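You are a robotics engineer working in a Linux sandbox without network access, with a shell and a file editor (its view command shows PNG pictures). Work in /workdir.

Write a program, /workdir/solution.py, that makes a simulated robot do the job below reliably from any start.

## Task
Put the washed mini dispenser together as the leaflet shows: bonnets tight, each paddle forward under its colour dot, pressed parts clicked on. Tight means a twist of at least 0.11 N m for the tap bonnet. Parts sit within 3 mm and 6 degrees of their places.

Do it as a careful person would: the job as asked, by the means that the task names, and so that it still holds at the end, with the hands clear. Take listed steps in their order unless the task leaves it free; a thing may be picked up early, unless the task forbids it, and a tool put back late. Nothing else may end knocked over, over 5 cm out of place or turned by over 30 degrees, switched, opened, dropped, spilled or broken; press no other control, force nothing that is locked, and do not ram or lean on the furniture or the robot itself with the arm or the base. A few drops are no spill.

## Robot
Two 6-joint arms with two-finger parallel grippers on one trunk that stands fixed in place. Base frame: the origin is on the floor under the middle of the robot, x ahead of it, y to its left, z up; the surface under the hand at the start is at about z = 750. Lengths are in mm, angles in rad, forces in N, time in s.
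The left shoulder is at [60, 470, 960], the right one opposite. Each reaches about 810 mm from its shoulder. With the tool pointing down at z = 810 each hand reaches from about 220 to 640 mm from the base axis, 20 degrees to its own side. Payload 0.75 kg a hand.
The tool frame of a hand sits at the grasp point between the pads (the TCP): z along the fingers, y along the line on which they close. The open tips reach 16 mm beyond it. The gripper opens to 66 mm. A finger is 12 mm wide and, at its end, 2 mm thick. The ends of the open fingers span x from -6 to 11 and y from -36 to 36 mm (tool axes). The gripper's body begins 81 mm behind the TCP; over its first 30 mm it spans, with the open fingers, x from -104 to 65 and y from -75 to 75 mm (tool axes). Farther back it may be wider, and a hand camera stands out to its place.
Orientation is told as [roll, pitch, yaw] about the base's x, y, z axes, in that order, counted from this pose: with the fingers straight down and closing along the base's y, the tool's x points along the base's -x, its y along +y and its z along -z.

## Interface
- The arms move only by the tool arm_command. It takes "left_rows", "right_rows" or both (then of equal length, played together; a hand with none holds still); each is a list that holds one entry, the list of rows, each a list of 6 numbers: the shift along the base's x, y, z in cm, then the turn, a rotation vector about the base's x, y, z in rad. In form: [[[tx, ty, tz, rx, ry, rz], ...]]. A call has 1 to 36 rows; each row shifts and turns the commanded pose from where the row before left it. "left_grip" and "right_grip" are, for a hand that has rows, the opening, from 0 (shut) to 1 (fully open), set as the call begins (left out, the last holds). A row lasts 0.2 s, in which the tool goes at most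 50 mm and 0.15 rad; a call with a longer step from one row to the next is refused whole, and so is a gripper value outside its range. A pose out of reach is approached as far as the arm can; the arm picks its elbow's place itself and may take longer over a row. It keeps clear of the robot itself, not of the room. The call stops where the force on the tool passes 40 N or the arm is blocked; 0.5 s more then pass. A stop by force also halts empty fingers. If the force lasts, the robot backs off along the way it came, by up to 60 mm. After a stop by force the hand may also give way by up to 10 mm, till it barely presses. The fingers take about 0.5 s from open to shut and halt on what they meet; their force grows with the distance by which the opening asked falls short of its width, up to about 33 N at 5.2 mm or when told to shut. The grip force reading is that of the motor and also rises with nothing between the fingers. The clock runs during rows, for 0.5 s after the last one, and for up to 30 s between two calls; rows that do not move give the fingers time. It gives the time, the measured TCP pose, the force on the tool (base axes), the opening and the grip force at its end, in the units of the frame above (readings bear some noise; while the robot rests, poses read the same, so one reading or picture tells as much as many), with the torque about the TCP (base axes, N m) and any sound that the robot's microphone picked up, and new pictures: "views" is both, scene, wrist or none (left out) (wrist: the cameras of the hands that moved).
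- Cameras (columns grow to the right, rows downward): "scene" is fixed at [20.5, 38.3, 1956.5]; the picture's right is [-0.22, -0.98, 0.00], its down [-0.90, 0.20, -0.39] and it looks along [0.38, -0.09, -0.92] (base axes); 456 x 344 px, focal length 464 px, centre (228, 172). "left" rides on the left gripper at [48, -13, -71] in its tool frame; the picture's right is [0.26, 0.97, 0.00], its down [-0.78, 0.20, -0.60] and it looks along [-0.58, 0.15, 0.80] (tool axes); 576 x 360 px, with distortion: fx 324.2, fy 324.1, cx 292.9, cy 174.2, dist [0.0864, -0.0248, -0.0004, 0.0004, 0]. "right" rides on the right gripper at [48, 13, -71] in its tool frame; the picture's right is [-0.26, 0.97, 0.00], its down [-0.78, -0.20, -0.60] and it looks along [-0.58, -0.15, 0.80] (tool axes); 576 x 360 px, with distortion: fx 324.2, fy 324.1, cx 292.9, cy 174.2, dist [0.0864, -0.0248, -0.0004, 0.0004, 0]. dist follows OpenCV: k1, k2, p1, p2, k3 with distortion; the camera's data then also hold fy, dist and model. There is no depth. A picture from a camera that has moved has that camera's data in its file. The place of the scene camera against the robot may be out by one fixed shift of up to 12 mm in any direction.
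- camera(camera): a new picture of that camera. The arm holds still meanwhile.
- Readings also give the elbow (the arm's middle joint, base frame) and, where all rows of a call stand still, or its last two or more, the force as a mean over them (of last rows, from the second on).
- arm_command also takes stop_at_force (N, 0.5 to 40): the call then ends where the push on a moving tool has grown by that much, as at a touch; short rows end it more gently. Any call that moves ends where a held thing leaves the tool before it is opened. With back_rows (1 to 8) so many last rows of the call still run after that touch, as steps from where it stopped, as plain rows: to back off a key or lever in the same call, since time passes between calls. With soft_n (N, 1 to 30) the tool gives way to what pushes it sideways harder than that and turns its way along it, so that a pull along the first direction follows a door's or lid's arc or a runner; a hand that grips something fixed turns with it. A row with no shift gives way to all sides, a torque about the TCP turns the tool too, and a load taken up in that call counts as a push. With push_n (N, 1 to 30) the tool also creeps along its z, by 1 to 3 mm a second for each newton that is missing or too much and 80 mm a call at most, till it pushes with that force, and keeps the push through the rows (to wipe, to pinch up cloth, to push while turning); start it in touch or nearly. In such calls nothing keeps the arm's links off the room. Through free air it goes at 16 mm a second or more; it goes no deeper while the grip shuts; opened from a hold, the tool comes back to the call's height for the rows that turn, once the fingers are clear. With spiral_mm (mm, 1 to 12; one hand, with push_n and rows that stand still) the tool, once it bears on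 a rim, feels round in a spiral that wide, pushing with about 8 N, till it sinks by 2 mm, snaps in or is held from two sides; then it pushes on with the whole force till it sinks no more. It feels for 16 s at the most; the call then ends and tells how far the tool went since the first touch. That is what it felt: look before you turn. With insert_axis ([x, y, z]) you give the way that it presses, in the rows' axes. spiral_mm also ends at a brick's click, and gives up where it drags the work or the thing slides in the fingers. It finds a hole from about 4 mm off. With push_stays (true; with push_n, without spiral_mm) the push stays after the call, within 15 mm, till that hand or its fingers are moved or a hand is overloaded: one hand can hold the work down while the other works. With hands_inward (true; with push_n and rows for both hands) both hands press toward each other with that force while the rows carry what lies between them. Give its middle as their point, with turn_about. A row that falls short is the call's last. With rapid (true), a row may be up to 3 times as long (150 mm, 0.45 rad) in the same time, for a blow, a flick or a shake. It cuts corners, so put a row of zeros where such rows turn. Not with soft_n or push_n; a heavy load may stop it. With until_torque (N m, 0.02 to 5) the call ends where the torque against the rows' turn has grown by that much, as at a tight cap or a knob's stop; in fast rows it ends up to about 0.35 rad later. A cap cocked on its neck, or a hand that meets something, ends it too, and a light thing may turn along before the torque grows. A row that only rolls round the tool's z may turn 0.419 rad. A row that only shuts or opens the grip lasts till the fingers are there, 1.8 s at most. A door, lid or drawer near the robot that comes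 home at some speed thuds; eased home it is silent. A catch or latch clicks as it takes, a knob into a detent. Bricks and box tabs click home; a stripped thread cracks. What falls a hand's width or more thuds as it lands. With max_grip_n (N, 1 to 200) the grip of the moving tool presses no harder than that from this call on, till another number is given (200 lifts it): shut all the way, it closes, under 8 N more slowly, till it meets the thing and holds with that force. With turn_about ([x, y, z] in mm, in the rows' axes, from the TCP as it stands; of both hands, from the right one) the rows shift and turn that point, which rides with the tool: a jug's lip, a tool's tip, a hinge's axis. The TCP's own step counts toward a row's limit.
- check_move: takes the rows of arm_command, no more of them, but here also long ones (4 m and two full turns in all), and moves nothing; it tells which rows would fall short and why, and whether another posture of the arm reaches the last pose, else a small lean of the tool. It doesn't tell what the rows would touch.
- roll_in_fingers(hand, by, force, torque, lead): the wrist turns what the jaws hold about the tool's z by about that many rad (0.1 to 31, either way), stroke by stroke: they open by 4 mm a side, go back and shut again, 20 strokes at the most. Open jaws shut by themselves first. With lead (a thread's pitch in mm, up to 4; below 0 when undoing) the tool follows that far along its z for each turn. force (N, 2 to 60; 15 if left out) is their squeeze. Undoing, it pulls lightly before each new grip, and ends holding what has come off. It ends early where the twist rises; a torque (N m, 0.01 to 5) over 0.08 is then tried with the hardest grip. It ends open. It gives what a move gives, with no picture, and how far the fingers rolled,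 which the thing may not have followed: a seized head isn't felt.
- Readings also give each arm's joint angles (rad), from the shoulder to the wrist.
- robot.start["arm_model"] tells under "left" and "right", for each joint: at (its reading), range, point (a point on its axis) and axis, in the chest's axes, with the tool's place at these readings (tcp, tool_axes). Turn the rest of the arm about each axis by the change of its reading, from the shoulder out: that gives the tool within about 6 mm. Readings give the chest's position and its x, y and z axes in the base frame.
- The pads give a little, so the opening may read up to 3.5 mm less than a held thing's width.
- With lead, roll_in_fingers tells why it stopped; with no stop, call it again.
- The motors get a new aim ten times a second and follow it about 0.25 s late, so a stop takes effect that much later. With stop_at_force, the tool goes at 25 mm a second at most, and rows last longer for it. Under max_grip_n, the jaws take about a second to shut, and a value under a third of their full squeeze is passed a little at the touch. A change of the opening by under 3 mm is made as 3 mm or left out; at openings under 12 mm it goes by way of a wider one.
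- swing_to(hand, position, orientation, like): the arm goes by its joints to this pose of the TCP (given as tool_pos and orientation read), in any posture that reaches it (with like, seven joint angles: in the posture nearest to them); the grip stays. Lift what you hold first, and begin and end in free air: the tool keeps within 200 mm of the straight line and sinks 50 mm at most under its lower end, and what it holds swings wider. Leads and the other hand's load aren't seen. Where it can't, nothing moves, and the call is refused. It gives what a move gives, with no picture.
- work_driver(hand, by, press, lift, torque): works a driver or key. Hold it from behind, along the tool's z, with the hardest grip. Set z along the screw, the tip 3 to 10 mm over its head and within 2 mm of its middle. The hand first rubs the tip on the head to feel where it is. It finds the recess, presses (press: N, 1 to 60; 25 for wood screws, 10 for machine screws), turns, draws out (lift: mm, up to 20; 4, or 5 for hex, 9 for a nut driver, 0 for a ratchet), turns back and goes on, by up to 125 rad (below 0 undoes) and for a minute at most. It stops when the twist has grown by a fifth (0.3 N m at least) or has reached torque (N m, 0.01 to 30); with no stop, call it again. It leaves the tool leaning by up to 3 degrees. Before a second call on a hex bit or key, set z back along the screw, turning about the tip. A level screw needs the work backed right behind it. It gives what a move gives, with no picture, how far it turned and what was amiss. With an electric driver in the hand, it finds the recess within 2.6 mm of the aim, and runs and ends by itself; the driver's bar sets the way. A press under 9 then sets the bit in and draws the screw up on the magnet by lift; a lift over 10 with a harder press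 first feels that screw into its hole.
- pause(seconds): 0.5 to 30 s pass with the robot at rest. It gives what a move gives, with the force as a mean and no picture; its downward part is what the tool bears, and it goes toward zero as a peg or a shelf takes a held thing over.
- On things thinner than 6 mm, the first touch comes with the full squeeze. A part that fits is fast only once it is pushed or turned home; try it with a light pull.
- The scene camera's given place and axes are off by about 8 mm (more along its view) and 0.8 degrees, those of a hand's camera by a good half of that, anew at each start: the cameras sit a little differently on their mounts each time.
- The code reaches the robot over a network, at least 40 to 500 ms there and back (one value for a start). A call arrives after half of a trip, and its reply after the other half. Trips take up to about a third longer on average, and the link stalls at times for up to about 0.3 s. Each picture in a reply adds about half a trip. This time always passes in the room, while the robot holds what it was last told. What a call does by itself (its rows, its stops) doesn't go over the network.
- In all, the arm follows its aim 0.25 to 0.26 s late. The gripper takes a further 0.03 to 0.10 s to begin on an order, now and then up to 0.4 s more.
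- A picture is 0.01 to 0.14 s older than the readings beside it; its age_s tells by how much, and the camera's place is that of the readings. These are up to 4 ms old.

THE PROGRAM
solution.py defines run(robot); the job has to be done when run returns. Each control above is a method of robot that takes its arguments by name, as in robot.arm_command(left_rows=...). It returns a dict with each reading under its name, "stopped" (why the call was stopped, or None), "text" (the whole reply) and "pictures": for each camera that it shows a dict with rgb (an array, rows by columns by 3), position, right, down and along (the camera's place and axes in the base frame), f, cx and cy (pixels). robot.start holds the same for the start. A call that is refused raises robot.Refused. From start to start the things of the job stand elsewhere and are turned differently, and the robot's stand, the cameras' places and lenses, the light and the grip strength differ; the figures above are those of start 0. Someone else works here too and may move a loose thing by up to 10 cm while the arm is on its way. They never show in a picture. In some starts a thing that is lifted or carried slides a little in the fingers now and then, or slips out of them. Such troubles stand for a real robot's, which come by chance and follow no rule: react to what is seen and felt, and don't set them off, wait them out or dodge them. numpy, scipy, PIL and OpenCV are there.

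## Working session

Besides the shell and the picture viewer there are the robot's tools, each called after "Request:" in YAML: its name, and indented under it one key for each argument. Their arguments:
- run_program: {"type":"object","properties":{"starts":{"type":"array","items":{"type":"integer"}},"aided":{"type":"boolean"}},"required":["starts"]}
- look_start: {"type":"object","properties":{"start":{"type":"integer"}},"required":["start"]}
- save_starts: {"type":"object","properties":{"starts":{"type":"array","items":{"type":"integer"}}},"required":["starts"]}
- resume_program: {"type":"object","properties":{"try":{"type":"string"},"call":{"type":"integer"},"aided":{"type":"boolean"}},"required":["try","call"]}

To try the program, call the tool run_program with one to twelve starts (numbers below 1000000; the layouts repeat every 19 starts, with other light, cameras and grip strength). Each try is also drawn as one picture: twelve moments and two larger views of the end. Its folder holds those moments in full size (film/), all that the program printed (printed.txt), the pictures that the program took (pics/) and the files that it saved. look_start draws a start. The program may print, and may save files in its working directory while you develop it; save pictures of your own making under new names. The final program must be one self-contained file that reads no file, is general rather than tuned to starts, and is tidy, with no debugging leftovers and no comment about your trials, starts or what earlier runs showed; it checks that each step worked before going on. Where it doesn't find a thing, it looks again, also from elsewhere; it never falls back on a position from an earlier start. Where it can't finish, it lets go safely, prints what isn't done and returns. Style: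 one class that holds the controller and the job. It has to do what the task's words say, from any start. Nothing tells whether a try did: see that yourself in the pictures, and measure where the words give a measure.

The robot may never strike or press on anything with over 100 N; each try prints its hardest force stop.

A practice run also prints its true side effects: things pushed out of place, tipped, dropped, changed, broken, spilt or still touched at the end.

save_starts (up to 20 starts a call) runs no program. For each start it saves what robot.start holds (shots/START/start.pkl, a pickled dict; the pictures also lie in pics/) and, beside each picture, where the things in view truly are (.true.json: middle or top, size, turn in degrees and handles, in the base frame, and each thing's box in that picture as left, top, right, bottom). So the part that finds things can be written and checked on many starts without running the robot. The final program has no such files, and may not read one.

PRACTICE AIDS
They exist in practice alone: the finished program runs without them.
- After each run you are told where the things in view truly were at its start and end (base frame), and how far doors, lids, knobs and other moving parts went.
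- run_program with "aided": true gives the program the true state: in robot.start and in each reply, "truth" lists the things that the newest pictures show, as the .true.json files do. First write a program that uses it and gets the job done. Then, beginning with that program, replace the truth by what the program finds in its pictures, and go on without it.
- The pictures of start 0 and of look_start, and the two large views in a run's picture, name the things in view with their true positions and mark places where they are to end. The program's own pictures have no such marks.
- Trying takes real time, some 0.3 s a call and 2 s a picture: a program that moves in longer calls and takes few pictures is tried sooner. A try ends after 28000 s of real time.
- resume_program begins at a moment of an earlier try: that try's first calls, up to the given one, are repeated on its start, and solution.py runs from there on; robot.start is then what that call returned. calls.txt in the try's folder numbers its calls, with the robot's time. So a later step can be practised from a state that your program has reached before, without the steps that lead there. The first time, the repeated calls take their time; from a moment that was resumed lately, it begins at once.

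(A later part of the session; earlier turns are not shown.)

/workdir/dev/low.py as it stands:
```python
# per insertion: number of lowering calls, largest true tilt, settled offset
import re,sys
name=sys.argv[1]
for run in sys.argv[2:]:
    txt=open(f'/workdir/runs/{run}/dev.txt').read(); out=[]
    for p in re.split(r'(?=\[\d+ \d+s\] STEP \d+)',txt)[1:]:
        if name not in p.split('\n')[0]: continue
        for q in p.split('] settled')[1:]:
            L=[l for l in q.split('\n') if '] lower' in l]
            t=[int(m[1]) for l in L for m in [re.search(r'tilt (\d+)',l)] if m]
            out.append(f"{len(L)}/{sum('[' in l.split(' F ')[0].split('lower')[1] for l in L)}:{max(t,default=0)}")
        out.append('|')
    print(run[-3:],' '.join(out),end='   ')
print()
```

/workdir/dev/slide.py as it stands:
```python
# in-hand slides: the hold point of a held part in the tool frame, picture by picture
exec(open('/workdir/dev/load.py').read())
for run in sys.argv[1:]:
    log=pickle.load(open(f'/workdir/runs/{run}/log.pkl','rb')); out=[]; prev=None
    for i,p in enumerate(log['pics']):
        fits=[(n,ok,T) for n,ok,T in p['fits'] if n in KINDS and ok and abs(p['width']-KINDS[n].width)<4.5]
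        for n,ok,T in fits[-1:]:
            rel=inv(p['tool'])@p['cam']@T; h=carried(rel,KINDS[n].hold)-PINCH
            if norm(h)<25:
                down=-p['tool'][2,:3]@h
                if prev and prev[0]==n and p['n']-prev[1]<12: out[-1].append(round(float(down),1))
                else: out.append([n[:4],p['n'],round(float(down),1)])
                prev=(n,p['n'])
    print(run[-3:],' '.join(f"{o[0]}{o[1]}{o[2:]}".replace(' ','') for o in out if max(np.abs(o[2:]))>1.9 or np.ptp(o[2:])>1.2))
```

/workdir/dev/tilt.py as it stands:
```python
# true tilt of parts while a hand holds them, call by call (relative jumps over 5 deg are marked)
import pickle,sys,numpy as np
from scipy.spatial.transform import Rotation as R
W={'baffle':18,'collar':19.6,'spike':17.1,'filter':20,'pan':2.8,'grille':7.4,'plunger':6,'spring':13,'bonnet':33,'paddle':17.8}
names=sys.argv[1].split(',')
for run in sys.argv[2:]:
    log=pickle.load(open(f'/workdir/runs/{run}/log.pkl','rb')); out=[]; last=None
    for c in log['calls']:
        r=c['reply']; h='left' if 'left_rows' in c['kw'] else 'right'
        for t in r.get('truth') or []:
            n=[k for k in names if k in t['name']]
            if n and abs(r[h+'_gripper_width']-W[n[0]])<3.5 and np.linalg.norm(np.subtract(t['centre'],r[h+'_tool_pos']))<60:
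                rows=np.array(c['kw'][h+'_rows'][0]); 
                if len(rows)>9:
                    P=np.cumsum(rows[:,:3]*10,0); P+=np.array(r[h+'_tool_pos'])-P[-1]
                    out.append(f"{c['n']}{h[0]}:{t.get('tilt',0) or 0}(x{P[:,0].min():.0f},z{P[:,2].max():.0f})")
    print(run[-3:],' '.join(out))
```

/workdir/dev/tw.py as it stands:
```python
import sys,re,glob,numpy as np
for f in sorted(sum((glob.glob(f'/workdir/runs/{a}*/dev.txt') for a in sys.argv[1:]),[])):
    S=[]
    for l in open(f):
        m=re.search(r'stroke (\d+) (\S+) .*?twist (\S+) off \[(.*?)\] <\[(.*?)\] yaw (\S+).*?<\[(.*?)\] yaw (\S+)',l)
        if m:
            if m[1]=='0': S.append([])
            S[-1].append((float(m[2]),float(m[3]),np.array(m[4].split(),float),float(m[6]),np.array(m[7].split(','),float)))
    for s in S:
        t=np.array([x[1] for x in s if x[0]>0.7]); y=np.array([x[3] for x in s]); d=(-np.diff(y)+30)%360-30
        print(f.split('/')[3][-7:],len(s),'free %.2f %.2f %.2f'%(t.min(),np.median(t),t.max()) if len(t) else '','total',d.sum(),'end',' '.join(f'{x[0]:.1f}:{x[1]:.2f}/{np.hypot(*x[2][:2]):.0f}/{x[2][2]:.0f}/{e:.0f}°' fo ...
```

Request:
run_program:
  starts: [153,154,156,157,158,161,162,164,165,167,168,169]
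  aided: true

```text
start 153: the program ran to its end; ended at 1646 s after 573 calls; force stops 0; side effects: none; picture: runs/037_start153/film.png
truly, at the start (base frame, mm): mini dispenser middle [564.0, -151.0, 870.0], turned -86.0 degrees; bottle collar middle [459.0, 107.0, 778.0], turned -89.0 degrees; tap plunger middle [406.0, -327.0, 780.0], turned -94.0 degrees; tap spring middle [403.0, -377.0, 763.0], turned -94.0 degrees; tap plunger middle [468.0, -331.0, 780.0], turned -94.0 degrees; tap spring middle [479.0, -364.0, 763.0], turned 99.0 degrees; drip pan middle [619.0, -453.0, 766.0], turned -94.0 degrees; drip grille middle [533.0, -447.0, 769.0], turned -94.0 degrees; tank baffle middle [600.0, 100.0, 771.0], turned -89.0 degrees; bottle spike middle [451.0, 242.0, 773.0], turned -89.0 degrees; air filter middle [561.0, 234.0, 764.0], turned -89.0 degrees; tap bonnet middle [400.0, -433.0, 767.0], turned -94.0 degrees; red paddle middle [428.0, -493.0, 764.0], turned -94.0 degrees; tap bonnet middle [462.0, -437.0, 767.0], turned -94.0 degrees; blue paddle middle [425.0, -553.0, 764.0], turned -94.0 degrees; parts tray middle [513.0, 153.0, 756.0], turned -89.0 degrees
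truly, at the end (base frame, mm): mini dispenser middle [562.0, -152.0, 870.0], turned -86.0 degrees; bottle collar middle [604.0, -148.0, 964.0], turned -109.0 degrees; tap plunger middle [475.0, -205.0, 926.0], turned -72.0 degrees; tap spring middle [467.0, -111.0, 923.0], turned 44.0 degrees; tap plunger middle [468.0, -110.0, 926.0], turned -43.0 degrees; tap spring middle [475.0, -206.0, 923.0], turned 128.0 degrees; drip pan middle [473.0, -157.0, 770.0], turned -86.0 degrees; drip grille middle [474.0, -158.0, 783.0], turned -86.0 degrees; bottle spike middle [604.0, -148.0, 968.0], turned -115.0 degrees; air filter middle [668.0, -220.0, 990.0], turned -80.0 degrees; tap bonnet middle [475.0, -206.0, 923.0], turned -76.0 degrees; red paddle middle [449.0, -112.0, 946.0], turned -85.0 degrees; tap bonnet middle [469.0, -110.0, 923.0], turned 16.0 degrees; blue paddle middle [456.0, -208.0, 946.0], turned -84.0 degrees; parts tray middle [511.0, -446.0, 756.0], turned -94.0 degrees
truly, parts that move: blue cold water paddle turns from 0 (shut) to 20 (open) degrees: -0 at the start, -0 to -0 on the way, -0 at the end; red hot water paddle turns from 0 (shut) to 20 (open) degrees: -0 at the start, -0 to -0 on the way, -0 at the end
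left []
calls 573 pics 128 real 2737

start 154: the program ran to its end; ended at 1500 s after 534 calls; force stops 0; side effects: none; picture: runs/037_start154/film.png
truly, at the start (base frame, mm): mini dispenser middle [471.0, 5.0, 870.0], turned -92.0 degrees; bottle collar middle [350.0, 260.0, 778.0], turned -90.0 degrees; tap plunger middle [313.0, -164.0, 780.0], turned -94.0 degrees; tap plunger middle [375.0, -169.0, 780.0], turned -94.0 degrees; tap spring middle [371.0, -219.0, 763.0], turned -94.0 degrees; drip pan middle [525.0, -291.0, 766.0], turned -94.0 degrees; drip grille middle [439.0, -285.0, 769.0], turned -94.0 degrees; tank baffle middle [579.0, 303.0, 770.0], turned 89.0 degrees; bottle spike middle [345.0, 395.0, 773.0], turned -90.0 degrees; air filter middle [386.0, 373.0, 764.0], turned -31.0 degrees; tap bonnet middle [306.0, -270.0, 767.0], turned -94.0 degrees; red paddle middle [334.0, -330.0, 764.0], turned -94.0 degrees; tap bonnet middle [367.0, -274.0, 767.0], turned -94.0 degrees; blue paddle middle [330.0, -390.0, 764.0], turned -94.0 degrees; parts tray middle [417.0, -284.0, 756.0], turned -94.0 degrees; parts tray middle [405.0, 305.0, 756.0], turned -90.0 degrees
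truly, at the end (base frame, mm): mini dispenser middle [464.0, 6.0, 870.0], turned -92.0 degrees; bottle collar middle [505.0, 5.0, 964.0], turned 151.0 degrees; tap plunger middle [372.0, -38.0, 926.0], turned -60.0 degrees; drip pan middle [375.0, 10.0, 770.0], turned -93.0 degrees; drip grille middle [375.0, 10.0, 783.0], turned -92.0 degrees; bottle spike middle [505.0, 5.0, 968.0], turned -11.0 degrees; air filter middle [562.0, -74.0, 990.0], turned -37.0 degrees; tap bonnet middle [372.0, -38.0, 923.0], turned 16.0 degrees; red paddle middle [356.0, 58.0, 946.0], turned -92.0 degrees; tap bonnet middle [376.0, 58.0, 923.0], turned 39.0 degrees; blue paddle middle [352.0, -38.0, 946.0], turned -91.0 degrees; parts tray middle [405.0, 305.0, 756.0], turned -90.0 degrees; parts tray middle [417.0, -284.0, 756.0], turned -94.0 degrees; dispenser plug middle [670.0, -625.0, 930.0], turned 180.0 degrees
truly, parts that move: blue cold water paddle turns from 0 (shut) to 20 (open) degrees: -0 at the start, -0 to -0 on the way, -0 at the end; red hot water paddle turns from 0 (shut) to 20 (open) degrees: -0 at the start, -0 to -0 on the way, -0 at the end
left []
calls 534 pics 119 real 2794

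start 156: the program ran to its end; ended at 1996 s after 636 calls; force stops 0; side effects: none; picture: runs/037_start156/film.png
truly, at the start (base frame, mm): mini dispenser middle [554.0, -144.0, 870.0], turned -89.0 degrees; bottle collar middle [451.0, 107.0, 778.0], turned -91.0 degrees; tap plunger middle [399.0, -314.0, 780.0], turned -88.0 degrees; tap spring middle [400.0, -364.0, 763.0], turned -88.0 degrees; tap plunger middle [461.0, -311.0, 780.0], turned -88.0 degrees; tap spring middle [462.0, -361.0, 763.0], turned -88.0 degrees; drip pan middle [622.0, -418.0, 766.0], turned -88.0 degrees; drip grille middle [536.0, -421.0, 769.0], turned -88.0 degrees; tank baffle middle [591.0, 96.0, 771.0], turned -91.0 degrees; bottle spike middle [447.0, 243.0, 773.0], turned -91.0 degrees; air filter middle [542.0, 219.0, 764.0], turned 162.0 degrees; tap bonnet middle [402.0, -420.0, 767.0], turned -88.0 degrees; red paddle middle [437.0, -476.0, 764.0], turned -88.0 degrees; tap bonnet middle [464.0, -417.0, 767.0], turned -88.0 degrees; blue paddle middle [439.0, -536.0, 764.0], turned -88.0 degrees; parts tray middle [515.0, -422.0, 756.0], turned -88.0 degrees
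truly, at the end (base frame, mm): mini dispenser middle [551.0, -150.0, 870.0], turned -86.0 degrees; bottle collar middle [591.0, -146.0, 964.0], turned -10.0 degrees; tap plunger middle [464.0, -204.0, 926.0], turned -63.0 degrees; tap spring middle [458.0, -108.0, 923.0], turned -174.0 degrees; tap plunger middle [457.0, -108.0, 926.0], turned -60.0 degrees; tap spring middle [464.0, -204.0, 923.0], turned -33.0 degrees; drip pan middle [461.0, -156.0, 770.0], turned -86.0 degrees; drip grille middle [461.0, -155.0, 783.0], turned -86.0 degrees; bottle spike middle [591.0, -146.0, 968.0], turned 1.0 degrees; air filter middle [656.0, -219.0, 990.0], turned -174.0 degrees; tap bonnet middle [457.0, -108.0, 923.0], turned 27.0 degrees; red paddle middle [437.0, -110.0, 946.0], turned -86.0 degrees; tap bonnet middle [464.0, -204.0, 923.0], turned -71.0 degrees; blue paddle middle [444.0, -205.0, 946.0], turned -86.0 degrees; parts tray middle [515.0, -422.0, 756.0], turned -88.0 degrees
truly, parts that move: blue cold water paddle turns from 0 (shut) to 20 (open) degrees: -0 at the start, -0 to -0 on the way, -0 at the end
left []
calls 636 pics 137 real 3240

start 157: the program ran to its end; ended at 1883 s after 606 calls; force stops 0; side effects: none; picture: runs/037_start157/film.png
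truly, at the start (base frame, mm): mini dispenser middle [468.0, -156.0, 870.0], turned -84.0 degrees; bottle collar middle [350.0, 110.0, 778.0], turned -90.0 degrees; drip pan middle [513.0, -435.0, 766.0], turned -90.0 degrees; drip grille middle [427.0, -435.0, 769.0], turned -90.0 degrees; tank baffle middle [490.0, 100.0, 771.0], turned -90.0 degrees; bottle spike middle [345.0, 245.0, 773.0], turned -90.0 degrees; air filter middle [455.0, 235.0, 764.0], turned -90.0 degrees; tap bonnet middle [293.0, -429.0, 767.0], turned -90.0 degrees; red paddle middle [325.0, -487.0, 764.0], turned -90.0 degrees; tap bonnet middle [355.0, -429.0, 767.0], turned -90.0 degrees; blue paddle middle [325.0, -547.0, 764.0], turned -90.0 degrees; red hot water paddle middle [754.0, 301.0, 950.0], turned to -0.0 degrees (shut 0.0, open 20.0); parts tray middle [405.0, 155.0, 756.0], turned -90.0 degrees; parts tray middle [405.0, -435.0, 756.0], turned -90.0 degrees
truly, at the end (base frame, mm): mini dispenser middle [467.0, -156.0, 870.0], turned -84.0 degrees; bottle collar middle [509.0, -152.0, 964.0], turned -80.0 degrees; tap plunger middle [382.0, -214.0, 926.0], turned -84.0 degrees; tap spring middle [373.0, -119.0, 923.0], turned -74.0 degrees; tap plunger middle [372.0, -119.0, 926.0], turned -58.0 degrees; tap spring middle [382.0, -214.0, 923.0], turned -70.0 degrees; drip pan middle [378.0, -167.0, 770.0], turned -84.0 degrees; drip grille middle [379.0, -167.0, 783.0], turned 97.0 degrees; bottle spike middle [509.0, -152.0, 968.0], turned -99.0 degrees; air filter middle [575.0, -221.0, 990.0], turned -50.0 degrees; tap bonnet middle [382.0, -213.0, 923.0], turned -68.0 degrees; red paddle middle [352.0, -120.0, 946.0], turned -83.0 degrees; tap bonnet middle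 [371.0, -118.0, 923.0], turned -59.0 degrees; blue paddle middle [362.0, -216.0, 946.0], turned -83.0 degrees; parts tray middle [405.0, -435.0, 756.0], turned -90.0 degrees; leaflet middle [670.0, -496.0, 883.0], turned -90.0 degrees
truly, parts that move: red hot water paddle turns from 0 (shut) to 20 (open) degrees: -0 at the start, -0 to -0 on the way, -0 at the end; blue cold water paddle turns from 0 (shut) to 20 (open) degrees: -0 at the start, -0 to -0 on the way, -0 at the end
left []
calls 606 pics 139 real 3041

start 158: the program ran to its end; ended at 1896 s after 638 calls; force stops 0; side effects: none; picture: runs/037_start158/film.png
truly, at the start (base frame, mm): mini dispenser middle [601.0, -40.0, 870.0], turned -90.0 degrees; bottle collar middle [500.0, 210.0, 778.0], turned -90.0 degrees; tap plunger middle [444.0, -228.0, 780.0], turned -87.0 degrees; tap spring middle [447.0, -278.0, 763.0], turned -87.0 degrees; tap plunger middle [506.0, -224.0, 780.0], turned -87.0 degrees; tap spring middle [557.0, -242.0, 763.0], turned 171.0 degrees; drip pan middle [670.0, -327.0, 766.0], turned -87.0 degrees; drip grille middle [585.0, -332.0, 769.0], turned -87.0 degrees; tank baffle middle [640.0, 200.0, 771.0], turned -90.0 degrees; bottle spike middle [495.0, 345.0, 773.0], turned -90.0 degrees; air filter middle [605.0, 335.0, 764.0], turned -90.0 degrees; tap bonnet middle [450.0, -333.0, 767.0], turned -87.0 degrees; red paddle middle [486.0, -389.0, 764.0], turned -87.0 degrees; tap bonnet middle [512.0, -330.0, 767.0], turned -87.0 degrees; blue paddle middle [489.0, -449.0, 764.0], turned -87.0 degrees; parts tray middle [563.0, -333.0, 756.0], turned -87.0 degrees
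truly, at the end (base frame, mm): mini dispenser middle [572.0, -51.0, 870.0], turned -95.0 degrees; bottle collar middle [613.0, -55.0, 964.0], turned -127.0 degrees; drip pan middle [483.0, -44.0, 770.0], turned -95.0 degrees; drip grille middle [484.0, -43.0, 783.0], turned 85.0 degrees; bottle spike middle [613.0, -55.0, 968.0], turned -144.0 degrees; air filter middle [666.0, -136.0, 990.0], turned -97.0 degrees; tap bonnet middle [486.0, 5.0, 923.0], turned 46.0 degrees; red paddle middle [467.0, 6.0, 946.0], turned -95.0 degrees; tap bonnet middle [478.0, -91.0, 923.0], turned 2.0 degrees; blue paddle middle [458.0, -89.0, 946.0], turned -95.0 degrees; parts tray middle [563.0, -333.0, 756.0], turned -87.0 degrees
truly, parts that move: blue cold water paddle turns from 0 (shut) to 20 (open) degrees: -0 at the start, -0 to -0 on the way, -0 at the end; red hot water paddle turns from 0 (shut) to 20 (open) degrees: -0 at the start, -0 to -0 on the way, -0 at the end
left []
calls 638 pics 145 real 3195

start 161: the program ran to its end; ended at 1762 s after 580 calls; force stops 0; side effects: none; picture: runs/037_start161/film.png
truly, at the start (base frame, mm): mini dispenser middle [464.0, -97.0, 870.0], turned -91.0 degrees; bottle collar middle [349.0, 159.0, 778.0], turned -89.0 degrees; drip pan middle [525.0, -368.0, 766.0], turned -88.0 degrees; drip grille middle [439.0, -371.0, 769.0], turned -88.0 degrees; tank baffle middle [535.0, 309.0, 771.0], turned -58.0 degrees; bottle spike middle [342.0, 294.0, 773.0], turned -89.0 degrees; air filter middle [444.0, 279.0, 764.0], turned -177.0 degrees; tap bonnet middle [305.0, -371.0, 767.0], turned -88.0 degrees; red paddle middle [339.0, -427.0, 764.0], turned -88.0 degrees; tap bonnet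 middle [367.0, -368.0, 767.0], turned -88.0 degrees; blue paddle middle [342.0, -487.0, 764.0], turned -88.0 degrees; parts tray middle [417.0, -372.0, 756.0], turned -88.0 degrees; red hot water paddle middle [754.0, 351.0, 950.0], turned to -0.0 degrees (shut 0.0, open 20.0); leaflet middle [692.0, -442.0, 883.0], turned -90.0 degrees; dispenser plug middle [670.0, -725.0, 930.0], turned 180.0 degrees
truly, at the end (base frame, mm): mini dispenser middle [461.0, -99.0, 870.0], turned -90.0 degrees; bottle collar middle [503.0, -98.0, 964.0], turned -77.0 degrees; tap plunger middle [371.0, -51.0, 926.0], turned -43.0 degrees; tap spring middle [370.0, -147.0, 923.0], turned -75.0 degrees; drip pan middle [372.0, -100.0, 770.0], turned -90.0 degrees; drip grille middle [372.0, -101.0, 783.0], turned 89.0 degrees; bottle spike middle [503.0, -98.0, 968.0], turned -106.0 degrees; air filter middle [561.0, -175.0, 990.0], turned -162.0 degrees; tap bonnet middle [371.0, -50.0, 923.0], turned 159.0 degrees; red paddle middle [351.0, -51.0, 946.0], turned -89.0 degrees; tap bonnet middle [370.0, -146.0, 923.0], turned -129.0 degrees; blue paddle middle [351.0, -147.0, 946.0], turned -89.0 degrees; parts tray middle [417.0, -372.0, 756.0], turned -88.0 degrees; parts tray middle [404.0, 205.0, 756.0], turned -89.0 degrees
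truly, parts that move: red hot water paddle turns from 0 (shut) to 20 (open) degrees: -0 at the start, -0 to -0 on the way, -0 at the end; blue cold water paddle turns from 0 (shut) to 20 (open) degrees: -0 at the start, -0 to -0 on the way, -0 at the end
left []
calls 580 pics 127 real 2882

start 162: the program ran to its end; ended at 1556 s after 560 calls; force stops 0; side effects: none; picture: runs/037_start162/film.png
truly, at the start (base frame, mm): mini dispenser middle [459.0, 1.0, 870.0], turned -86.0 degrees; bottle collar middle [350.0, 260.0, 778.0], turned -90.0 degrees; tap plunger middle [291.0, -174.0, 780.0], turned -89.0 degrees; tap spring middle [292.0, -224.0, 763.0], turned -89.0 degrees; tap plunger middle [353.0, -173.0, 780.0], turned -89.0 degrees; tap spring middle [354.0, -223.0, 763.0], turned -89.0 degrees; drip pan middle [514.0, -281.0, 766.0], turned -89.0 degrees; drip grille middle [428.0, -283.0, 769.0], turned -89.0 degrees; tank baffle middle [490.0, 250.0, 771.0], turned -90.0 degrees; bottle spike middle [345.0, 395.0, 773.0], turned -90.0 degrees; air filter middle [443.0, 373.0, 764.0], turned -26.0 degrees; tap bonnet middle [293.0, -280.0, 767.0], turned -89.0 degrees; red paddle middle [327.0, -338.0, 764.0], turned -89.0 degrees; tap bonnet middle [355.0, -279.0, 767.0], turned -89.0 degrees; blue paddle middle [328.0, -398.0, 764.0], turned -89.0 degrees; parts tray middle [406.0, -284.0, 756.0], turned -89.0 degrees
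truly, at the end (base frame, mm): mini dispenser middle [457.0, -4.0, 870.0], turned -84.0 degrees; bottle collar middle [496.0, 0.0, 964.0], turned 16.0 degrees; tap plunger middle [372.0, -61.0, 926.0], turned -78.0 degrees; drip pan middle [368.0, -14.0, 770.0], turned -84.0 degrees; drip grille middle [368.0, -13.0, 783.0], turned -84.0 degrees; bottle spike middle [496.0, 0.0, 968.0], turned -29.0 degrees; air filter middle [564.0, -70.0, 990.0], turned -36.0 degrees; tap bonnet middle [371.0, -60.0, 923.0], turned -89.0 degrees; red paddle middle [343.0, 33.0, 946.0], turned -85.0 degrees; tap bonnet middle [362.0, 35.0, 923.0], turned -173.0 degrees; blue paddle middle [352.0, -63.0, 946.0], turned -84.0 degrees; parts tray middle [405.0, 305.0, 756.0], turned -90.0 degrees; parts tray middle [406.0, -284.0, 756.0], turned -89.0 degrees; dispenser plug middle [670.0, -625.0, 930.0], turned 180.0 degrees
truly, parts that move: blue cold water paddle turns from 0 (shut) to 20 (open) degrees: -0 at the start, -0 to -0 on the way, -0 at the end; red hot water paddle turns from 0 (shut) to 20 (open) degrees: -0 at the start, -0 to -0 on the way, -0 at the end
left []
calls 560 pics 121 real 2723

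start 164: the program ran to its end; ended at 1957 s after 694 calls; force stops 0; side effects: none; picture: runs/037_start164/film.png
truly, at the start (base frame, mm): mini dispenser middle [557.0, -5.0, 870.0], turned -87.0 degrees; bottle collar middle [450.0, 260.0, 778.0], turned -90.0 degrees; tap plunger middle [393.0, -173.0, 780.0], turned -90.0 degrees; tap spring middle [393.0, -223.0, 763.0], turned -90.0 degrees; tap plunger middle [455.0, -173.0, 780.0], turned -90.0 degrees; tap spring middle [455.0, -223.0, 763.0], turned -90.0 degrees; drip pan middle [613.0, -285.0, 766.0], turned -90.0 degrees; drip grille middle [527.0, -285.0, 769.0], turned -90.0 degrees; tank baffle middle [668.0, 331.0, 770.0], turned 59.0 degrees; bottle spike middle [445.0, 395.0, 773.0], turned -90.0 degrees; air filter middle [555.0, 385.0, 764.0], turned -90.0 degrees; tap bonnet middle [393.0, -279.0, 767.0], turned -90.0 degrees; red paddle middle [425.0, -337.0, 764.0], turned -90.0 degrees; tap bonnet middle [455.0, -279.0, 767.0], turned -90.0 degrees; blue paddle middle [425.0, -397.0, 764.0], turned -90.0 degrees; parts tray middle [505.0, -285.0, 756.0], turned -90.0 degrees
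truly, at the end (base frame, mm): mini dispenser middle [530.0, -35.0, 870.0], turned -83.0 degrees; bottle collar middle [569.0, -30.0, 964.0], turned -169.0 degrees; tap plunger middle [434.0, 0.0, 926.0], turned 167.0 degrees; drip pan middle [441.0, -47.0, 770.0], turned -83.0 degrees; drip grille middle [442.0, -46.0, 783.0], turned -83.0 degrees; bottle spike middle [569.0, -30.0, 968.0], turned -148.0 degrees; air filter middle [639.0, -98.0, 990.0], turned -173.0 degrees; tap bonnet middle [434.0, 1.0, 923.0], turned 174.0 degrees; red paddle middle [415.0, -2.0, 946.0], turned -83.0 degrees; tap bonnet middle [446.0, -94.0, 923.0], turned -118.0 degrees; blue paddle middle [427.0, -97.0, 946.0], turned -82.0 degrees; parts tray middle [505.0, 305.0, 756.0], turned -90.0 degrees; parts tray middle [504.0, -288.0, 756.0], turned -90.0 degrees
truly, parts that move: blue cold water paddle turns from 0 (shut) to 20 (open) degrees: -0 at the start, -0 to -0 on the way, -0 at the end; red hot water paddle turns from 0 (shut) to 20 (open) degrees: -0 at the start, -0 to -0 on the way, -0 at the end
left []
calls 694 pics 170 real 3337

start 165: the program ran to its end; ended at 1695 s after 564 calls; force stops 0; side effects: none; picture: runs/037_start165/film.png
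truly, at the start (base frame, mm): mini dispenser middle [510.0, -156.0, 870.0], turned -93.0 degrees; bottle collar middle [400.0, 110.0, 778.0], turned -92.0 degrees; tap plunger middle [343.0, -323.0, 780.0], turned -90.0 degrees; tap spring middle [343.0, -373.0, 763.0], turned -90.0 degrees; tap plunger middle [405.0, -323.0, 780.0], turned -90.0 degrees; tap spring middle [405.0, -373.0, 763.0], turned -90.0 degrees; drip pan middle [563.0, -435.0, 766.0], turned -90.0 degrees; drip grille middle [477.0, -435.0, 769.0], turned -90.0 degrees; tank baffle middle [540.0, 95.0, 771.0], turned -92.0 degrees; bottle spike middle [401.0, 245.0, 773.0], turned -92.0 degrees; air filter middle [443.0, 237.0, 764.0], turned 82.0 degrees; tap bonnet middle [343.0, -429.0, 767.0], turned -90.0 degrees; red paddle middle [375.0, -487.0, 764.0], turned -90.0 degrees; tap bonnet middle [405.0, -429.0, 767.0], turned -90.0 degrees; blue paddle middle [375.0, -547.0, 764.0], turned -90.0 degrees; parts tray middle [457.0, 153.0, 756.0], turned -92.0 degrees
truly, at the end (base frame, mm): mini dispenser middle [506.0, -155.0, 870.0], turned -93.0 degrees; bottle collar middle [547.0, -159.0, 964.0], turned -122.0 degrees; tap plunger middle [412.0, -198.0, 926.0], turned -81.0 degrees; tap spring middle [419.0, -102.0, 923.0], turned -129.0 degrees; tap plunger middle [419.0, -102.0, 926.0], turned -59.0 degrees; tap spring middle [412.0, -198.0, 923.0], turned -68.0 degrees; drip pan middle [417.0, -149.0, 770.0], turned -93.0 degrees; drip grille middle [417.0, -150.0, 783.0], turned 87.0 degrees; bottle spike middle [547.0, -159.0, 968.0], turned -144.0 degrees; air filter middle [601.0, -237.0, 990.0], turned -10.0 degrees; tap bonnet middle [412.0, -198.0, 923.0], turned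 -82.0 degrees; red paddle middle [398.0, -101.0, 946.0], turned -92.0 degrees; tap bonnet middle [418.0, -102.0, 923.0], turned -62.0 degrees; blue paddle middle [393.0, -197.0, 946.0], turned -93.0 degrees; parts tray middle [455.0, -435.0, 756.0], turned -90.0 degrees
truly, parts that move: blue cold water paddle turns from 0 (shut) to 20 (open) degrees: -0 at the start, -0 to -0 on the way, -0 at the end; red hot water paddle turns from 0 (shut) to 20 (open) degrees: -0 at the start, -0 to -0 on the way, -0 at the end
left []
calls 564 pics 126 real 2899

start 167: the program ran to its end; ended at 1593 s after 558 calls; force stops 0; side effects: none; picture: runs/037_start167/film.png
truly, at the start (base frame, mm): mini dispenser middle [463.0, -161.0, 870.0], turned -85.0 degrees; bottle collar middle [350.0, 110.0, 778.0], turned -90.0 degrees; tap plunger middle [308.0, -335.0, 780.0], turned -93.0 degrees; tap spring middle [305.0, -385.0, 763.0], turned -93.0 degrees; tap plunger middle [370.0, -338.0, 780.0], turned -93.0 degrees; tap spring middle [447.0, -361.0, 763.0], turned -158.0 degrees; drip pan middle [522.0, -458.0, 766.0], turned -93.0 degrees; drip grille middle [436.0, -453.0, 769.0], turned -93.0 degrees; tank baffle middle [490.0, 100.0, 771.0], turned -90.0 degrees; bottle spike middle [345.0, 245.0, 773.0], turned -90.0 degrees; air filter middle [455.0, 235.0, 764.0], turned -90.0 degrees; tap bonnet middle [303.0, -441.0, 767.0], turned -93.0 degrees; red paddle middle [332.0, -500.0, 764.0], turned -93.0 degrees; tap bonnet middle [364.0, -444.0, 767.0], turned -93.0 degrees; blue paddle middle [329.0, -560.0, 764.0], turned -93.0 degrees; red hot water paddle middle [754.0, 301.0, 950.0], turned to -0.0 degrees (shut 0.0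, open 20.0)
truly, at the end (base frame, mm): mini dispenser middle [462.0, -159.0, 870.0], turned -86.0 degrees; bottle collar middle [504.0, -155.0, 964.0], turned -130.0 degrees; tap plunger middle [375.0, -214.0, 926.0], turned -79.0 degrees; tap spring middle [369.0, -118.0, 923.0], turned -171.0 degrees; tap plunger middle [369.0, -118.0, 926.0], turned -62.0 degrees; tap spring middle [375.0, -213.0, 923.0], turned -128.0 degrees; drip pan middle [373.0, -166.0, 770.0], turned -86.0 degrees; drip grille middle [372.0, -167.0, 783.0], turned -86.0 degrees; bottle spike middle [504.0, -155.0, 968.0], turned 64.0 degrees; air filter middle [568.0, -228.0, 990.0], turned -158.0 degrees; tap bonnet middle [375.0, -214.0, 923.0], turned 176.0 degrees; red paddle middle [348.0, -120.0, 946.0], turned -85.0 degrees; tap bonnet middle [368.0, -118.0, 923.0], turned -65.0 degrees; blue paddle middle [355.0, -215.0, 946.0], turned -85.0 degrees; parts tray middle [414.0, -452.0, 756.0], turned -93.0 degrees; parts tray middle [405.0, 155.0, 756.0], turned -90.0 degrees
truly, parts that move: red hot water paddle turns from 0 (shut) to 20 (open) degrees: -0 at the start, -0 to -0 on the way, -0 at the end; blue cold water paddle turns from 0 (shut) to 20 (open) degrees: -0 at the start, -0 to -0 on the way, -0 at the end
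left []
calls 558 pics 126 real 2816

start 168: the program ran to its end; ended at 1570 s after 574 calls; force stops 0; side effects: none; picture: runs/037_start168/film.png
truly, at the start (base frame, mm): mini dispenser middle [451.0, -40.0, 870.0], turned -90.0 degrees; bottle collar middle [365.0, 201.0, 778.0], turned -79.0 degrees; tap plunger middle [301.0, -212.0, 780.0], turned -91.0 degrees; tap plunger middle [363.0, -213.0, 780.0], turned -91.0 degrees; tap spring middle [362.0, -263.0, 763.0], turned -91.0 degrees; drip pan middle [518.0, -329.0, 766.0], turned -91.0 degrees; drip grille middle [433.0, -327.0, 769.0], turned -91.0 degrees; tank baffle middle [504.0, 218.0, 771.0], turned -79.0 degrees; bottle spike middle [334.0, 332.0, 773.0], turned -79.0 degrees; air filter middle [394.0, 315.0, 764.0], turned -3.0 degrees; tap bonnet middle [299.0, -318.0, 767.0], turned -91.0 degrees; red paddle middle [329.0, -376.0, 764.0], turned -91.0 degrees; tap bonnet middle [361.0, -319.0, 767.0], turned -91.0 degrees; blue paddle middle [328.0, -436.0, 764.0], turned -91.0 degrees; parts tray middle [411.0, -326.0, 756.0], turned -91.0 degrees; parts tray middle [410.0, 255.0, 756.0], turned -79.0 degrees
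truly, at the end (base frame, mm): mini dispenser middle [450.0, -41.0, 870.0], turned -90.0 degrees; bottle collar middle [491.0, -40.0, 964.0], turned -99.0 degrees; tap plunger middle [359.0, -90.0, 926.0], turned -83.0 degrees; tap spring middle [359.0, -90.0, 923.0], turned -80.0 degrees; tap plunger middle [358.0, 6.0, 926.0], turned 7.0 degrees; drip pan middle [360.0, -43.0, 770.0], turned -89.0 degrees; drip grille middle [360.0, -44.0, 783.0], turned -89.0 degrees; bottle spike middle [491.0, -40.0, 968.0], turned 157.0 degrees; air filter middle [551.0, -116.0, 990.0], turned -57.0 degrees; tap bonnet middle [359.0, 7.0, 923.0], turned 59.0 degrees; red paddle middle [339.0, 6.0, 946.0], turned -89.0 degrees; tap bonnet middle [359.0, -89.0, 923.0], turned -97.0 degrees; blue paddle middle [340.0, -90.0, 946.0], turned -89.0 degrees; parts tray middle [411.0, -326.0, 756.0], turned -91.0 degrees; parts tray middle [410.0, 255.0, 756.0], turned -79.0 degrees
truly, parts that move: blue cold water paddle turns from 0 (shut) to 20 (open) degrees: -0 at the start, -0 to -0 on the way, -0 at the end; red hot water paddle turns from 0 (shut) to 20 (open) degrees: -0 at the start, -0 to -0 on the way, -0 at the end
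left []
calls 574 pics 128 real 2867

start 169: the program ran to its end; ended at 1703 s after 538 calls; force stops 0; side effects: none; picture: runs/037_start169/film.png
truly, at the start (base frame, mm): mini dispenser middle [466.0, 1.0, 870.0], turned -89.0 degrees; bottle collar middle [353.0, 257.0, 778.0], turned -83.0 degrees; tap plunger middle [302.0, -156.0, 780.0], turned -92.0 degrees; tap spring middle [300.0, -206.0, 763.0], turned -92.0 degrees; tap plunger middle [364.0, -159.0, 780.0], turned -92.0 degrees; tap spring middle [362.0, -209.0, 763.0], turned -92.0 degrees; drip pan middle [518.0, -277.0, 766.0], turned -92.0 degrees; drip grille middle [432.0, -273.0, 769.0], turned -92.0 degrees; tank baffle middle [494.0, 263.0, 771.0], turned -83.0 degrees; bottle spike middle [333.0, 390.0, 773.0], turned -83.0 degrees; air filter middle [382.0, 383.0, 764.0], turned -136.0 degrees; tap bonnet middle [298.0, -262.0, 767.0], turned -92.0 degrees; red paddle middle [328.0, -321.0, 764.0], turned -92.0 degrees; tap bonnet middle [360.0, -265.0, 767.0], turned -92.0 degrees; blue paddle middle [326.0, -381.0, 764.0], turned -92.0 degrees; parts tray middle [410.0, -272.0, 756.0], turned -92.0 degrees
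truly, at the end (base frame, mm): mini dispenser middle [465.0, -3.0, 870.0], turned -88.0 degrees; bottle collar middle [506.0, -2.0, 964.0], turned 155.0 degrees; drip pan middle [375.0, -7.0, 770.0], turned -87.0 degrees; drip grille middle [376.0, -7.0, 783.0], turned -87.0 degrees; bottle spike middle [506.0, -2.0, 968.0], turned -16.0 degrees; air filter middle [568.0, -75.0, 990.0], turned -126.0 degrees; tap bonnet middle [373.0, 42.0, 923.0], turned 165.0 degrees; red paddle middle [353.0, 41.0, 946.0], turned -88.0 degrees; tap bonnet middle [376.0, -54.0, 923.0], turned -45.0 degrees; blue paddle middle [357.0, -55.0, 946.0], turned -88.0 degrees; parts tray middle [403.0, 308.0, 756.0], turned -83.0 degrees; parts tray middle [410.0, -272.0, 756.0], turned -92.0 degrees; dispenser plug middle [670.0, -625.0, 930.0], turned 180.0 degrees
truly, parts that move: blue cold water paddle turns from 0 (shut) to 20 (open) degrees: -0 at the start, -0 to -0 on the way, -0 at the end; red hot water paddle turns from 0 (shut) to 20 (open) degrees: -0 at the start, -0 to -0 on the way, -0 at the end
left []
calls 538 pics 122 real 3079
```

```bash
cd /workdir; cat dev/sum.py; python3 dev/sum.py $(ls runs | grep '^037_') | cut -c1-260; python3 dev/tw.py 037 | cut -c1-230
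```

```text
import sys,re
for run in sys.argv[1:]:
    txt=open(f'/workdir/runs/{run}/dev.txt').read()
    parts=re.split(r'(?=\[\d+ \d+s\] STEP \d+)',txt); out=[]
    for k,p in enumerate(parts):
        ns=[int(a) for a in re.findall(r'^\[(\d+) ',p,re.M)]
        f=''.join(c*p.count(key) for c,key in (('g','at grasp'),('r','] relay'),('S','] strokes'),('P','] tool merit'),('!','heard: pop'),('?','] settled'),('X','stopped in'),('O','out of reach'),('T','thud'),('N','route NONE')))
        f=re.sub(r'(.)\1{3,}',lambda m:f'{m[1]}{len(m[0])}',f)
        out.append(f"{k-1}:{ns[-1]-ns[0]}{f.replace('g?','') if k else f}")
    print(run[-3:],' '.join(out))
153 -1:33 0:42ggrP? 1:37ggr? 2:44ggr? 3:39ggr? 4:27gP? 5:46ggr? 6:20 7:22 8:25 9:23 10:81gS? 11:81gS? 12:24 13:29
154 -1:31 0:28gP? 1:24 2:22 3:43ggr? 4:30gP? 5:37ggr? 6:25 7:22 8:27 9:23 10:76gS? 11:75gS? 12:41ggr? 13:30
156 -1:33 0:41ggrP? 1:37ggr? 2:43ggr? 3:41ggr? 4:86ggP??? 5:49ggr? 6:23 7:24 8:20 9:21 10:78gS? 11:81gS? 12:27 13:32
157 -1:35 0:47ggrP? 1:58gggr?X 2:42ggr? 3:40ggr? 4:24gP? 5:49ggrP? 6:21 7:20 8:22 9:22 10:84gS? 11:84gS? 12:28 13:30
158 -1:48P 0:44ggrP? 1:46gggrr?X 2:39ggr? 3:38ggr? 4:59ggrPP? 5:41ggr? 6:27 7:22 8:24 9:30 10:78gS? 11:77gS? 12:36ggr? 13:29
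161 -1:35 0:44ggrP? 1:41ggr? 2:43ggr? 3:40ggr? 4:25gP? 5:46ggr? 6:21 7:25 8:22 9:24 10:77gS? 11:79gS? 12:28 13:30
162 -1:31 0:29gP? 1:21 2:27 3:47ggr? 4:31gP? 5:39ggr? 6:25 7:26 8:30 9:23 10:83gS? 11:79gS? 12:38ggr? 13:31
164 -1:60P 0:44ggrP? 1:89ggr? 2:42ggr? 3:41ggr? 4:42gPP? 5:38ggr? 6:23 7:23 8:25 9:27 10:96gSS?X 11:76gS? 12:39ggr? 13:29
165 -1:33 0:41ggrP? 1:23 2:40ggr? 3:44ggr? 4:29gP? 5:44ggr? 6:19 7:22 8:26 9:22 10:80gS? 11:78gS? 12:28 13:35
167 -1:33 0:45ggrP? 1:21 2:38ggr? 3:43ggr? 4:24gP? 5:45ggr? 6:22 7:21 8:23 9:24 10:80gS? 11:80gS? 12:27 13:32
168 -1:35 0:46ggrP? 1:42ggr? 2:27 3:40ggr? 4:27gP? 5:45ggr? 6:23 7:22 8:24 9:22 10:77gS? 11:77gS? 12:38ggr? 13:29
169 -1:33 0:28gP? 1:22 2:22 3:43ggr? 4:31gP? 5:44ggr? 6:21 7:24 8:24 9:25 10:70gS? 11:75gS? 12:45ggr? 13:31
tart153 18 free -0.01 0.06 0.09 total 1001.0 end 0.7:0.03/1/17/79° 0.2:0.17/1/24/31° 0.0:0.48/1/22/12° -0.1:0.42/2/18/0° -0.2:0.47/1/17/0° -0.4:0.46/1/17/0° drag [-1.  0.]
tart153 18 free 0.01 0.05 0.07 total 1015.0 end 0.7:0.05/1/19/79° 0.2:0.13/2/20/33° 0.0:0.51/1/19/20° -0.1:0.44/1/18/0° -0.2:0.50/0/17/0° -0.4:0.49/1/18/0° drag [ 0. -2.]
tart154 18 free 0.03 0.05 0.12 total 1015.0 end 0.7:0.06/3/17/80° 0.2:0.14/2/17/31° 0.0:0.46/3/17/23° -0.1:0.50/2/17/0° -0.2:0.42/1/17/0° -0.4:0.46/1/17/0° drag [-6.  3.]
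tart154 18 free 0.00 0.04 0.11 total 1028.0 end 0.7:0.04/1/18/79° 0.2:0.00/1/18/32° 0.0:0.16/3/22/24° -0.1:0.36/2/20/15° -0.2:0.35/3/18/0° -0.4:0.37/1/16/-1° drag [-1. -2.]
tart156 18 free 0.00 0.04 0.08 total 1015.0 end 0.7:0.06/1/15/79° 0.2:0.04/2/20/32° 0.0:0.20/1/21/22° -0.1:0.27/1/17/7° -0.2:0.20/1/19/0° -0.4:0.26/2/17/0° drag [-3. -3.]
tart156 18 free 0.00 0.05 0.10 total 999.0 end 0.7:-0.00/2/19/80° 0.2:0.18/1/21/30° 0.0:0.55/3/20/8° -0.1:0.55/3/17/0° -0.2:0.48/4/17/0° -0.4:0.51/4/15/0° drag [ 1. -3.]
tart157 18 free 0.00 0.04 0.12 total 1001.0 end 0.7:0.08/1/18/79° 0.2:0.20/1/22/31° 0.0:0.23/1/16/10° -0.1:0.25/1/15/0° -0.2:0.26/1/16/1° -0.4:0.21/1/16/0° drag [-1.  1.]
tart157 18 free 0.01 0.08 0.13 total 1000.0 end 0.7:0.08/1/18/79° 0.2:0.26/1/22/31° 0.0:0.55/4/18/8° -0.1:0.58/5/17/0° -0.2:0.59/4/17/0° -0.4:0.37/0/18/0° drag [ 0. -1.]
tart158 21 free -0.20 -0.07 0.10 total 1031.0 end 0.7:0.03/3/14/65° 0.3:-0.06/2/14/49° 0.0:0.26/4/15/6° -0.1:0.22/4/9/0° -0.2:0.24/3/13/0° -0.4:0.08/3/15/1° drag [-4.  1.]
tart158 16 free -0.07 0.01 0.07 total 984.0 end 0.7:0.13/3/21/97° 0.1:0.42/4/21/22° 0.0:0.41/3/19/0° -0.1:0.39/3/20/0° -0.3:0.43/2/17/0° -0.4:0.37/2/18/0° drag [-1.  0.]
tart161 18 free 0.02 0.05 0.10 total 1014.0 end 0.7:0.05/1/19/81° 0.2:0.06/1/22/31° 0.0:0.23/0/22/23° -0.1:0.45/0/18/4° -0.2:0.54/3/18/0° -0.4:0.45/1/18/0° drag [-1. -2.]
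tart161 18 free 0.00 0.07 0.10 total 1055.0 end 0.7:-0.03/1/16/80° 0.2:0.03/1/19/32° 0.0:0.06/1/19/24° -0.1:0.15/1/19/24° -0.2:0.32/1/18/17° -0.4:0.29/1/19/0° drag [-1.  0.]
tart162 18 free 0.00 0.04 0.07 total 998.0 end 0.7:0.05/1/17/83° 0.2:0.18/1/21/31° 0.0:0.37/3/19/9° -0.1:0.41/1/17/0° -0.2:0.34/1/16/0° -0.4:0.37/1/16/0° drag [-2. -5.]
tart162 18 free 0.01 0.04 0.09 total 1000.0 end 0.7:0.05/1/18/81° 0.2:0.17/1/22/31° 0.0:0.16/1/22/12° -0.1:0.39/7/21/0° -0.2:0.16/3/16/0° -0.4:0.23/3/16/0° drag [0. 0.]
tart164 16 free -0.06 -0.01 0.43 total 1012.0 end  drag [  0. -18.]
tart164 8  total -2.0 end -0.5:0.04/1/14/-1° -0.7:0.08/2/16/0° -0.8:0.14/2/15/0° -0.9:0.07/1/15/0° -1.1:0.19/2/16/0° -1.2:0.10/2/17/0° -1.3:0.14/2/16/-1° drag [-2. -1.]
tart164 18 free 0.02 0.04 0.06 total 1001.0 end 0.7:0.00/1/18/80° 0.2:0.16/0/22/31° 0.0:0.23/0/22/12° -0.1:0.35/6/17/1° -0.2:0.20/2/17/0° -0.4:0.20/1/18/0° drag [0. 1.]
tart165 18 free 0.02 0.08 0.09 total 999.0 end 0.7:0.04/1/18/80° 0.2:0.19/1/20/30° 0.0:0.22/1/21/13° -0.1:0.30/2/15/0° -0.2:0.33/1/16/0° -0.4:0.34/0/16/0° drag [-3. -2.]
tart165 18 free 0.00 0.05 0.07 total 1015.0 end 0.7:0.03/2/18/81° 0.2:0.13/1/22/32° 0.0:0.25/2/20/23° -0.1:0.43/1/19/0° -0.2:0.43/2/19/0° -0.4:0.43/1/18/0° drag [0. 1.]
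tart167 18 free -0.04 0.01 0.10 total 1002.0 end 0.7:0.02/1/17/80° 0.2:0.21/1/21/31° 0.0:0.34/1/18/12° -0.1:0.34/0/18/0° -0.2:0.36/2/19/0° -0.4:0.33/2/18/0° drag [0. 0.]
tart167 18 free -0.01 0.02 0.05 total 1003.0 end 0.7:0.01/1/18/81° 0.2:0.18/3/19/32° 0.0:0.33/1/18/9° -0.1:0.56/6/17/0° -0.2:0.31/1/17/0° -0.4:0.44/6/16/1° drag [-1.  0.]
tart168 18 free -0.12 -0.01 0.05 total 999.0 end 0.7:-0.04/1/17/80° 0.2:0.09/1/17/32° 0.0:0.43/1/18/7° -0.1:0.44/1/16/-1° -0.2:0.46/2/15/0° -0.4:0.48/2/16/0° drag [0. 0.]
tart168 18 free -0.00 0.06 0.12 total 1015.0 end 0.7:0.01/2/19/79° 0.2:0.05/0/20/31° 0.0:0.21/1/19/22° -0.1:0.25/1/18/8° -0.2:0.29/1/17/0° -0.4:0.40/6/16/0° drag [-1. -1.]
tart169 18 free -0.01 0.04 0.11 total 1000.0 end 0.7:0.03/1/19/78° 0.2:0.21/1/19/31° 0.0:0.47/1/17/10° -0.1:0.36/2/18/-1° -0.2:0.46/4/18/0° -0.4:0.46/4/17/0° drag [-1. -2.]
tart169 18 free -0.00 0.04 0.09 total 1014.0 end 0.7:0.03/1/17/81° 0.2:0.04/2/18/31° 0.0:0.21/2/17/23° -0.1:0.40/1/14/2° -0.2:0.50/4/14/0° -0.4:0.38/1/13/0° drag [ 0. -1.]
```

```bash
cd /workdir && for r in $(ls runs | grep '^037_'); do echo "== $r $(grep -c '>> .*\(thud\|crack\|pop\)' runs/$r/dev.txt)"; grep -h 'displaced\|beyond [0-9]' runs/$r/dev.txt | cut -c1-80; done; python3 dev/low.py spring $(ls runs | grep '^037_'); python3 dev/tilt.py grille $(ls runs | grep '^037_'); python3 dev/slide.py $(ls runs | grep '^037_')
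```

```text
== 037_start153 0
[195 730s] displaced [ 2.05  0.5  -0.  ]
[195 730s] displaced [ 2.05  0.5  -0.  ]
== 037_start154 0
[31 125s] beyond 13.061852304766603
[148 610s] displaced [-0.33 -0.9  -0.  ]
[148 610s] displaced [-0.33 -0.9  -0.  ]
== 037_start156 0
[195 786s] displaced [ 0.19 -0.07 -0.  ]
[195 786s] displaced [ 0.19 -0.07 -0.  ]
== 037_start157 0
[222 888s] displaced [ 5.03 -1.67  0.  ]
[222 888s] displaced [ 5.03 -1.67  0.  ]
== 037_start158 0
[33 125s] beyond 76.02692997334475
[215 838s] displaced [67.49 33.31  0.  ]
[230 903s] displaced [23.54 11.11 -0.  ]
== 037_start161 0
[203 820s] displaced [-1.54  1.84 -0.  ]
[203 820s] displaced [-1.54  1.84 -0.  ]
== 037_start162 0
[31 123s] beyond 9.309967821976102
[155 614s] displaced [-1.06  1.06 -0.  ]
[155 614s] displaced [-1.06  1.06 -0.  ]
== 037_start164 0
[45 167s] beyond 76.07150027350576
[276 1041s] displaced [66.23 37.56  0.  ]
[291 1111s] displaced [24.46 12.24 -0.  ]
== 037_start165 0
[181 730s] displaced [ 0.19 -0.45 -0.  ]
[181 730s] displaced [ 0.19 -0.45 -0.  ]
== 037_start167 0
[180 736s] displaced [-4.9   0.83 -0.  ]
[180 736s] displaced [-4.9   0.83 -0.  ]
== 037_start168 0
[190 763s] displaced [ 1.63 -0.77 -0.  ]
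[190 763s] displaced [ 1.63 -0.77 -0.  ]
== 037_start169 0
[33 145s] beyond 10.40987688730388
[148 701s] displaced [-0.35 -1.29 -0.  ]
[148 701s] displaced [-0.35 -1.29 -0.  ]
153 4/0:3 | 5/0:5 |   154 5/0:4 | 4/0:3 |   156 4/0:1 | 4/0:5 |   157 5/0:2 | 5/0:5 |   158 5/0:4 | 8/0:18 |   161 4/0:4 | 4/0:5 |   162 6/0:2 | 5/0:4 |   164 7/0:11 | 4/0:2 |   165 4/0:4 | 4/0:3 |   167 4/0:4 | 5/0:6 |   168 5/0:3 | 4/0:3 |   169 4/0:2 | 5/0:3 |   
153 229r:1(x521,z821) 231r:0(x330,z1007) 232r:0(x334,z793) 245r:2(x326,z803) 247r:1(x324,z824) 249r:0(x456,z839)
154 185r:1(x427,z821) 187r:0(x177,z914) 188r:1(x286,z792) 199r:1(x280,z805) 203r:1(x362,z843) 207r:0(x363,z812)
156 288r:1(x524,z820) 290r:6(x320,z1048) 291r:6(x323,z792) 303r:2(x312,z802) 305r:1(x310,z826) 307r:1(x443,z837) 311r:1(x444,z815)
157 253r:1(x413,z821) 255r:2(x271,z1014) 257r:2(x302,z793) 270r:1(x285,z808) 272r:2(x285,z849)
158 282r:1(x573,z822) 284r:0(x378,z1057) 286r:0(x414,z794) 298r:1(x380,z802) 302r:1(x465,z852) 306r:1(x466,z817)
161 235r:0(x426,z820) 237r:0(x247,z941) 239r:0(x311,z797) 252r:2(x280,z807) 256r:1(x354,z839) 260r:1(x354,z817)
162 193r:1(x415,z820) 195r:1(x238,z1004) 209r:2(x261,z803) 211r:2(x254,z937)
164 324r:0(x510,z821) 326r:1(x309,z878) 327r:0(x336,z796) 339r:1(x333,z816) 341r:1(x333,z835) 343r:1(x427,z855) 348r:1(x428,z819)
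165 217r:1(x464,z820) 219r:1(x310,z1050) 221r:1(x318,z788) 234r:1(x304,z809) 236r:1(x304,z883) 238r:0(x406,z839)
167 214r:7(x279,z1014) 215r:7(x252,z931) 216r:7(x259,z793) 228r:1(x262,z802) 230r:8(x256,z921) 231r:3(x297,z850) 233r:1(x344,z838)
168 224r:1(x416,z820) 226r:1(x247,z1052) 228r:0(x250,z792) 240r:2(x259,z810) 242r:2(x254,z967) 250r:2(x336,z811)
169 189r:0(x247,z1004) 202r:1(x269,z805) 204r:2(x261,z923) 207r:2(x359,z844) 211r:2(x361,z816)
153 baff57[-0.7,-2.0,-1.7] spri319[-1.1,0.5,0.7] spri343[-0.4,-2.5,-2.3]
154 baff39[-0.5,-0.4,-1.7] plun249[1.3,1.8,2.0] spri298[-0.7,1.4,0.8]
156 baff55[0.5,-0.6,0.8] spik136[0.8,5.3,5.4] pan203[0.3,-2.5,-2.8] pan224[-2.7,0.1] plun337[2.1,2.8,3.1] plun361[1.3,4.6,2.2] spri405[1.8,2.1,1.2]
157 bonn473[-0.9,1.2,1.3]
158 baff73[0.4,0.6,-0.9] coll111[2.2] plun350[1.8,2.3,2.5] spri373[-0.4,0.4,-1.0] spri397[1.5,0.3,0.2] red581[2.3] blue618[2.2,2.1,2.1]
161 spri351[-1.1,-2.1,-2.0]
162 coll70[-2.2,-2.2,-2.2] pan164[-5.5,0.1,0.0] spri314[0.5,-0.8,-1.2] blue539[2.3,2.4,2.3]
164 filt262[-2.2,-2.2,-2.3]
165 baff40[2.1] spik106[2.1] plun261[1.9,2.6,2.5] spri329[-3.3,0.5,1.3]
167 baff42[-2.3] coll87[-2.3,-2.1,-2.0] spik124[1.5,0.2,0.3] filt147[-2.3] pan187[-1.0,0.5,0.5] plun257[2.3,1.2,1.5] spri324[-2.3,-1.7,-1.4]
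168 pan199[-0.8,1.0,3.7] plun270[1.4,3.9,4.0] plun293[3.4,5.7,5.2] spri315[0.4,0.8,-0.4]
169 baff41[0.5,-0.4,1.1] spri301[-0.2,1.3,1.0] bonn397[-1.9,-2.3,-2.3]
```

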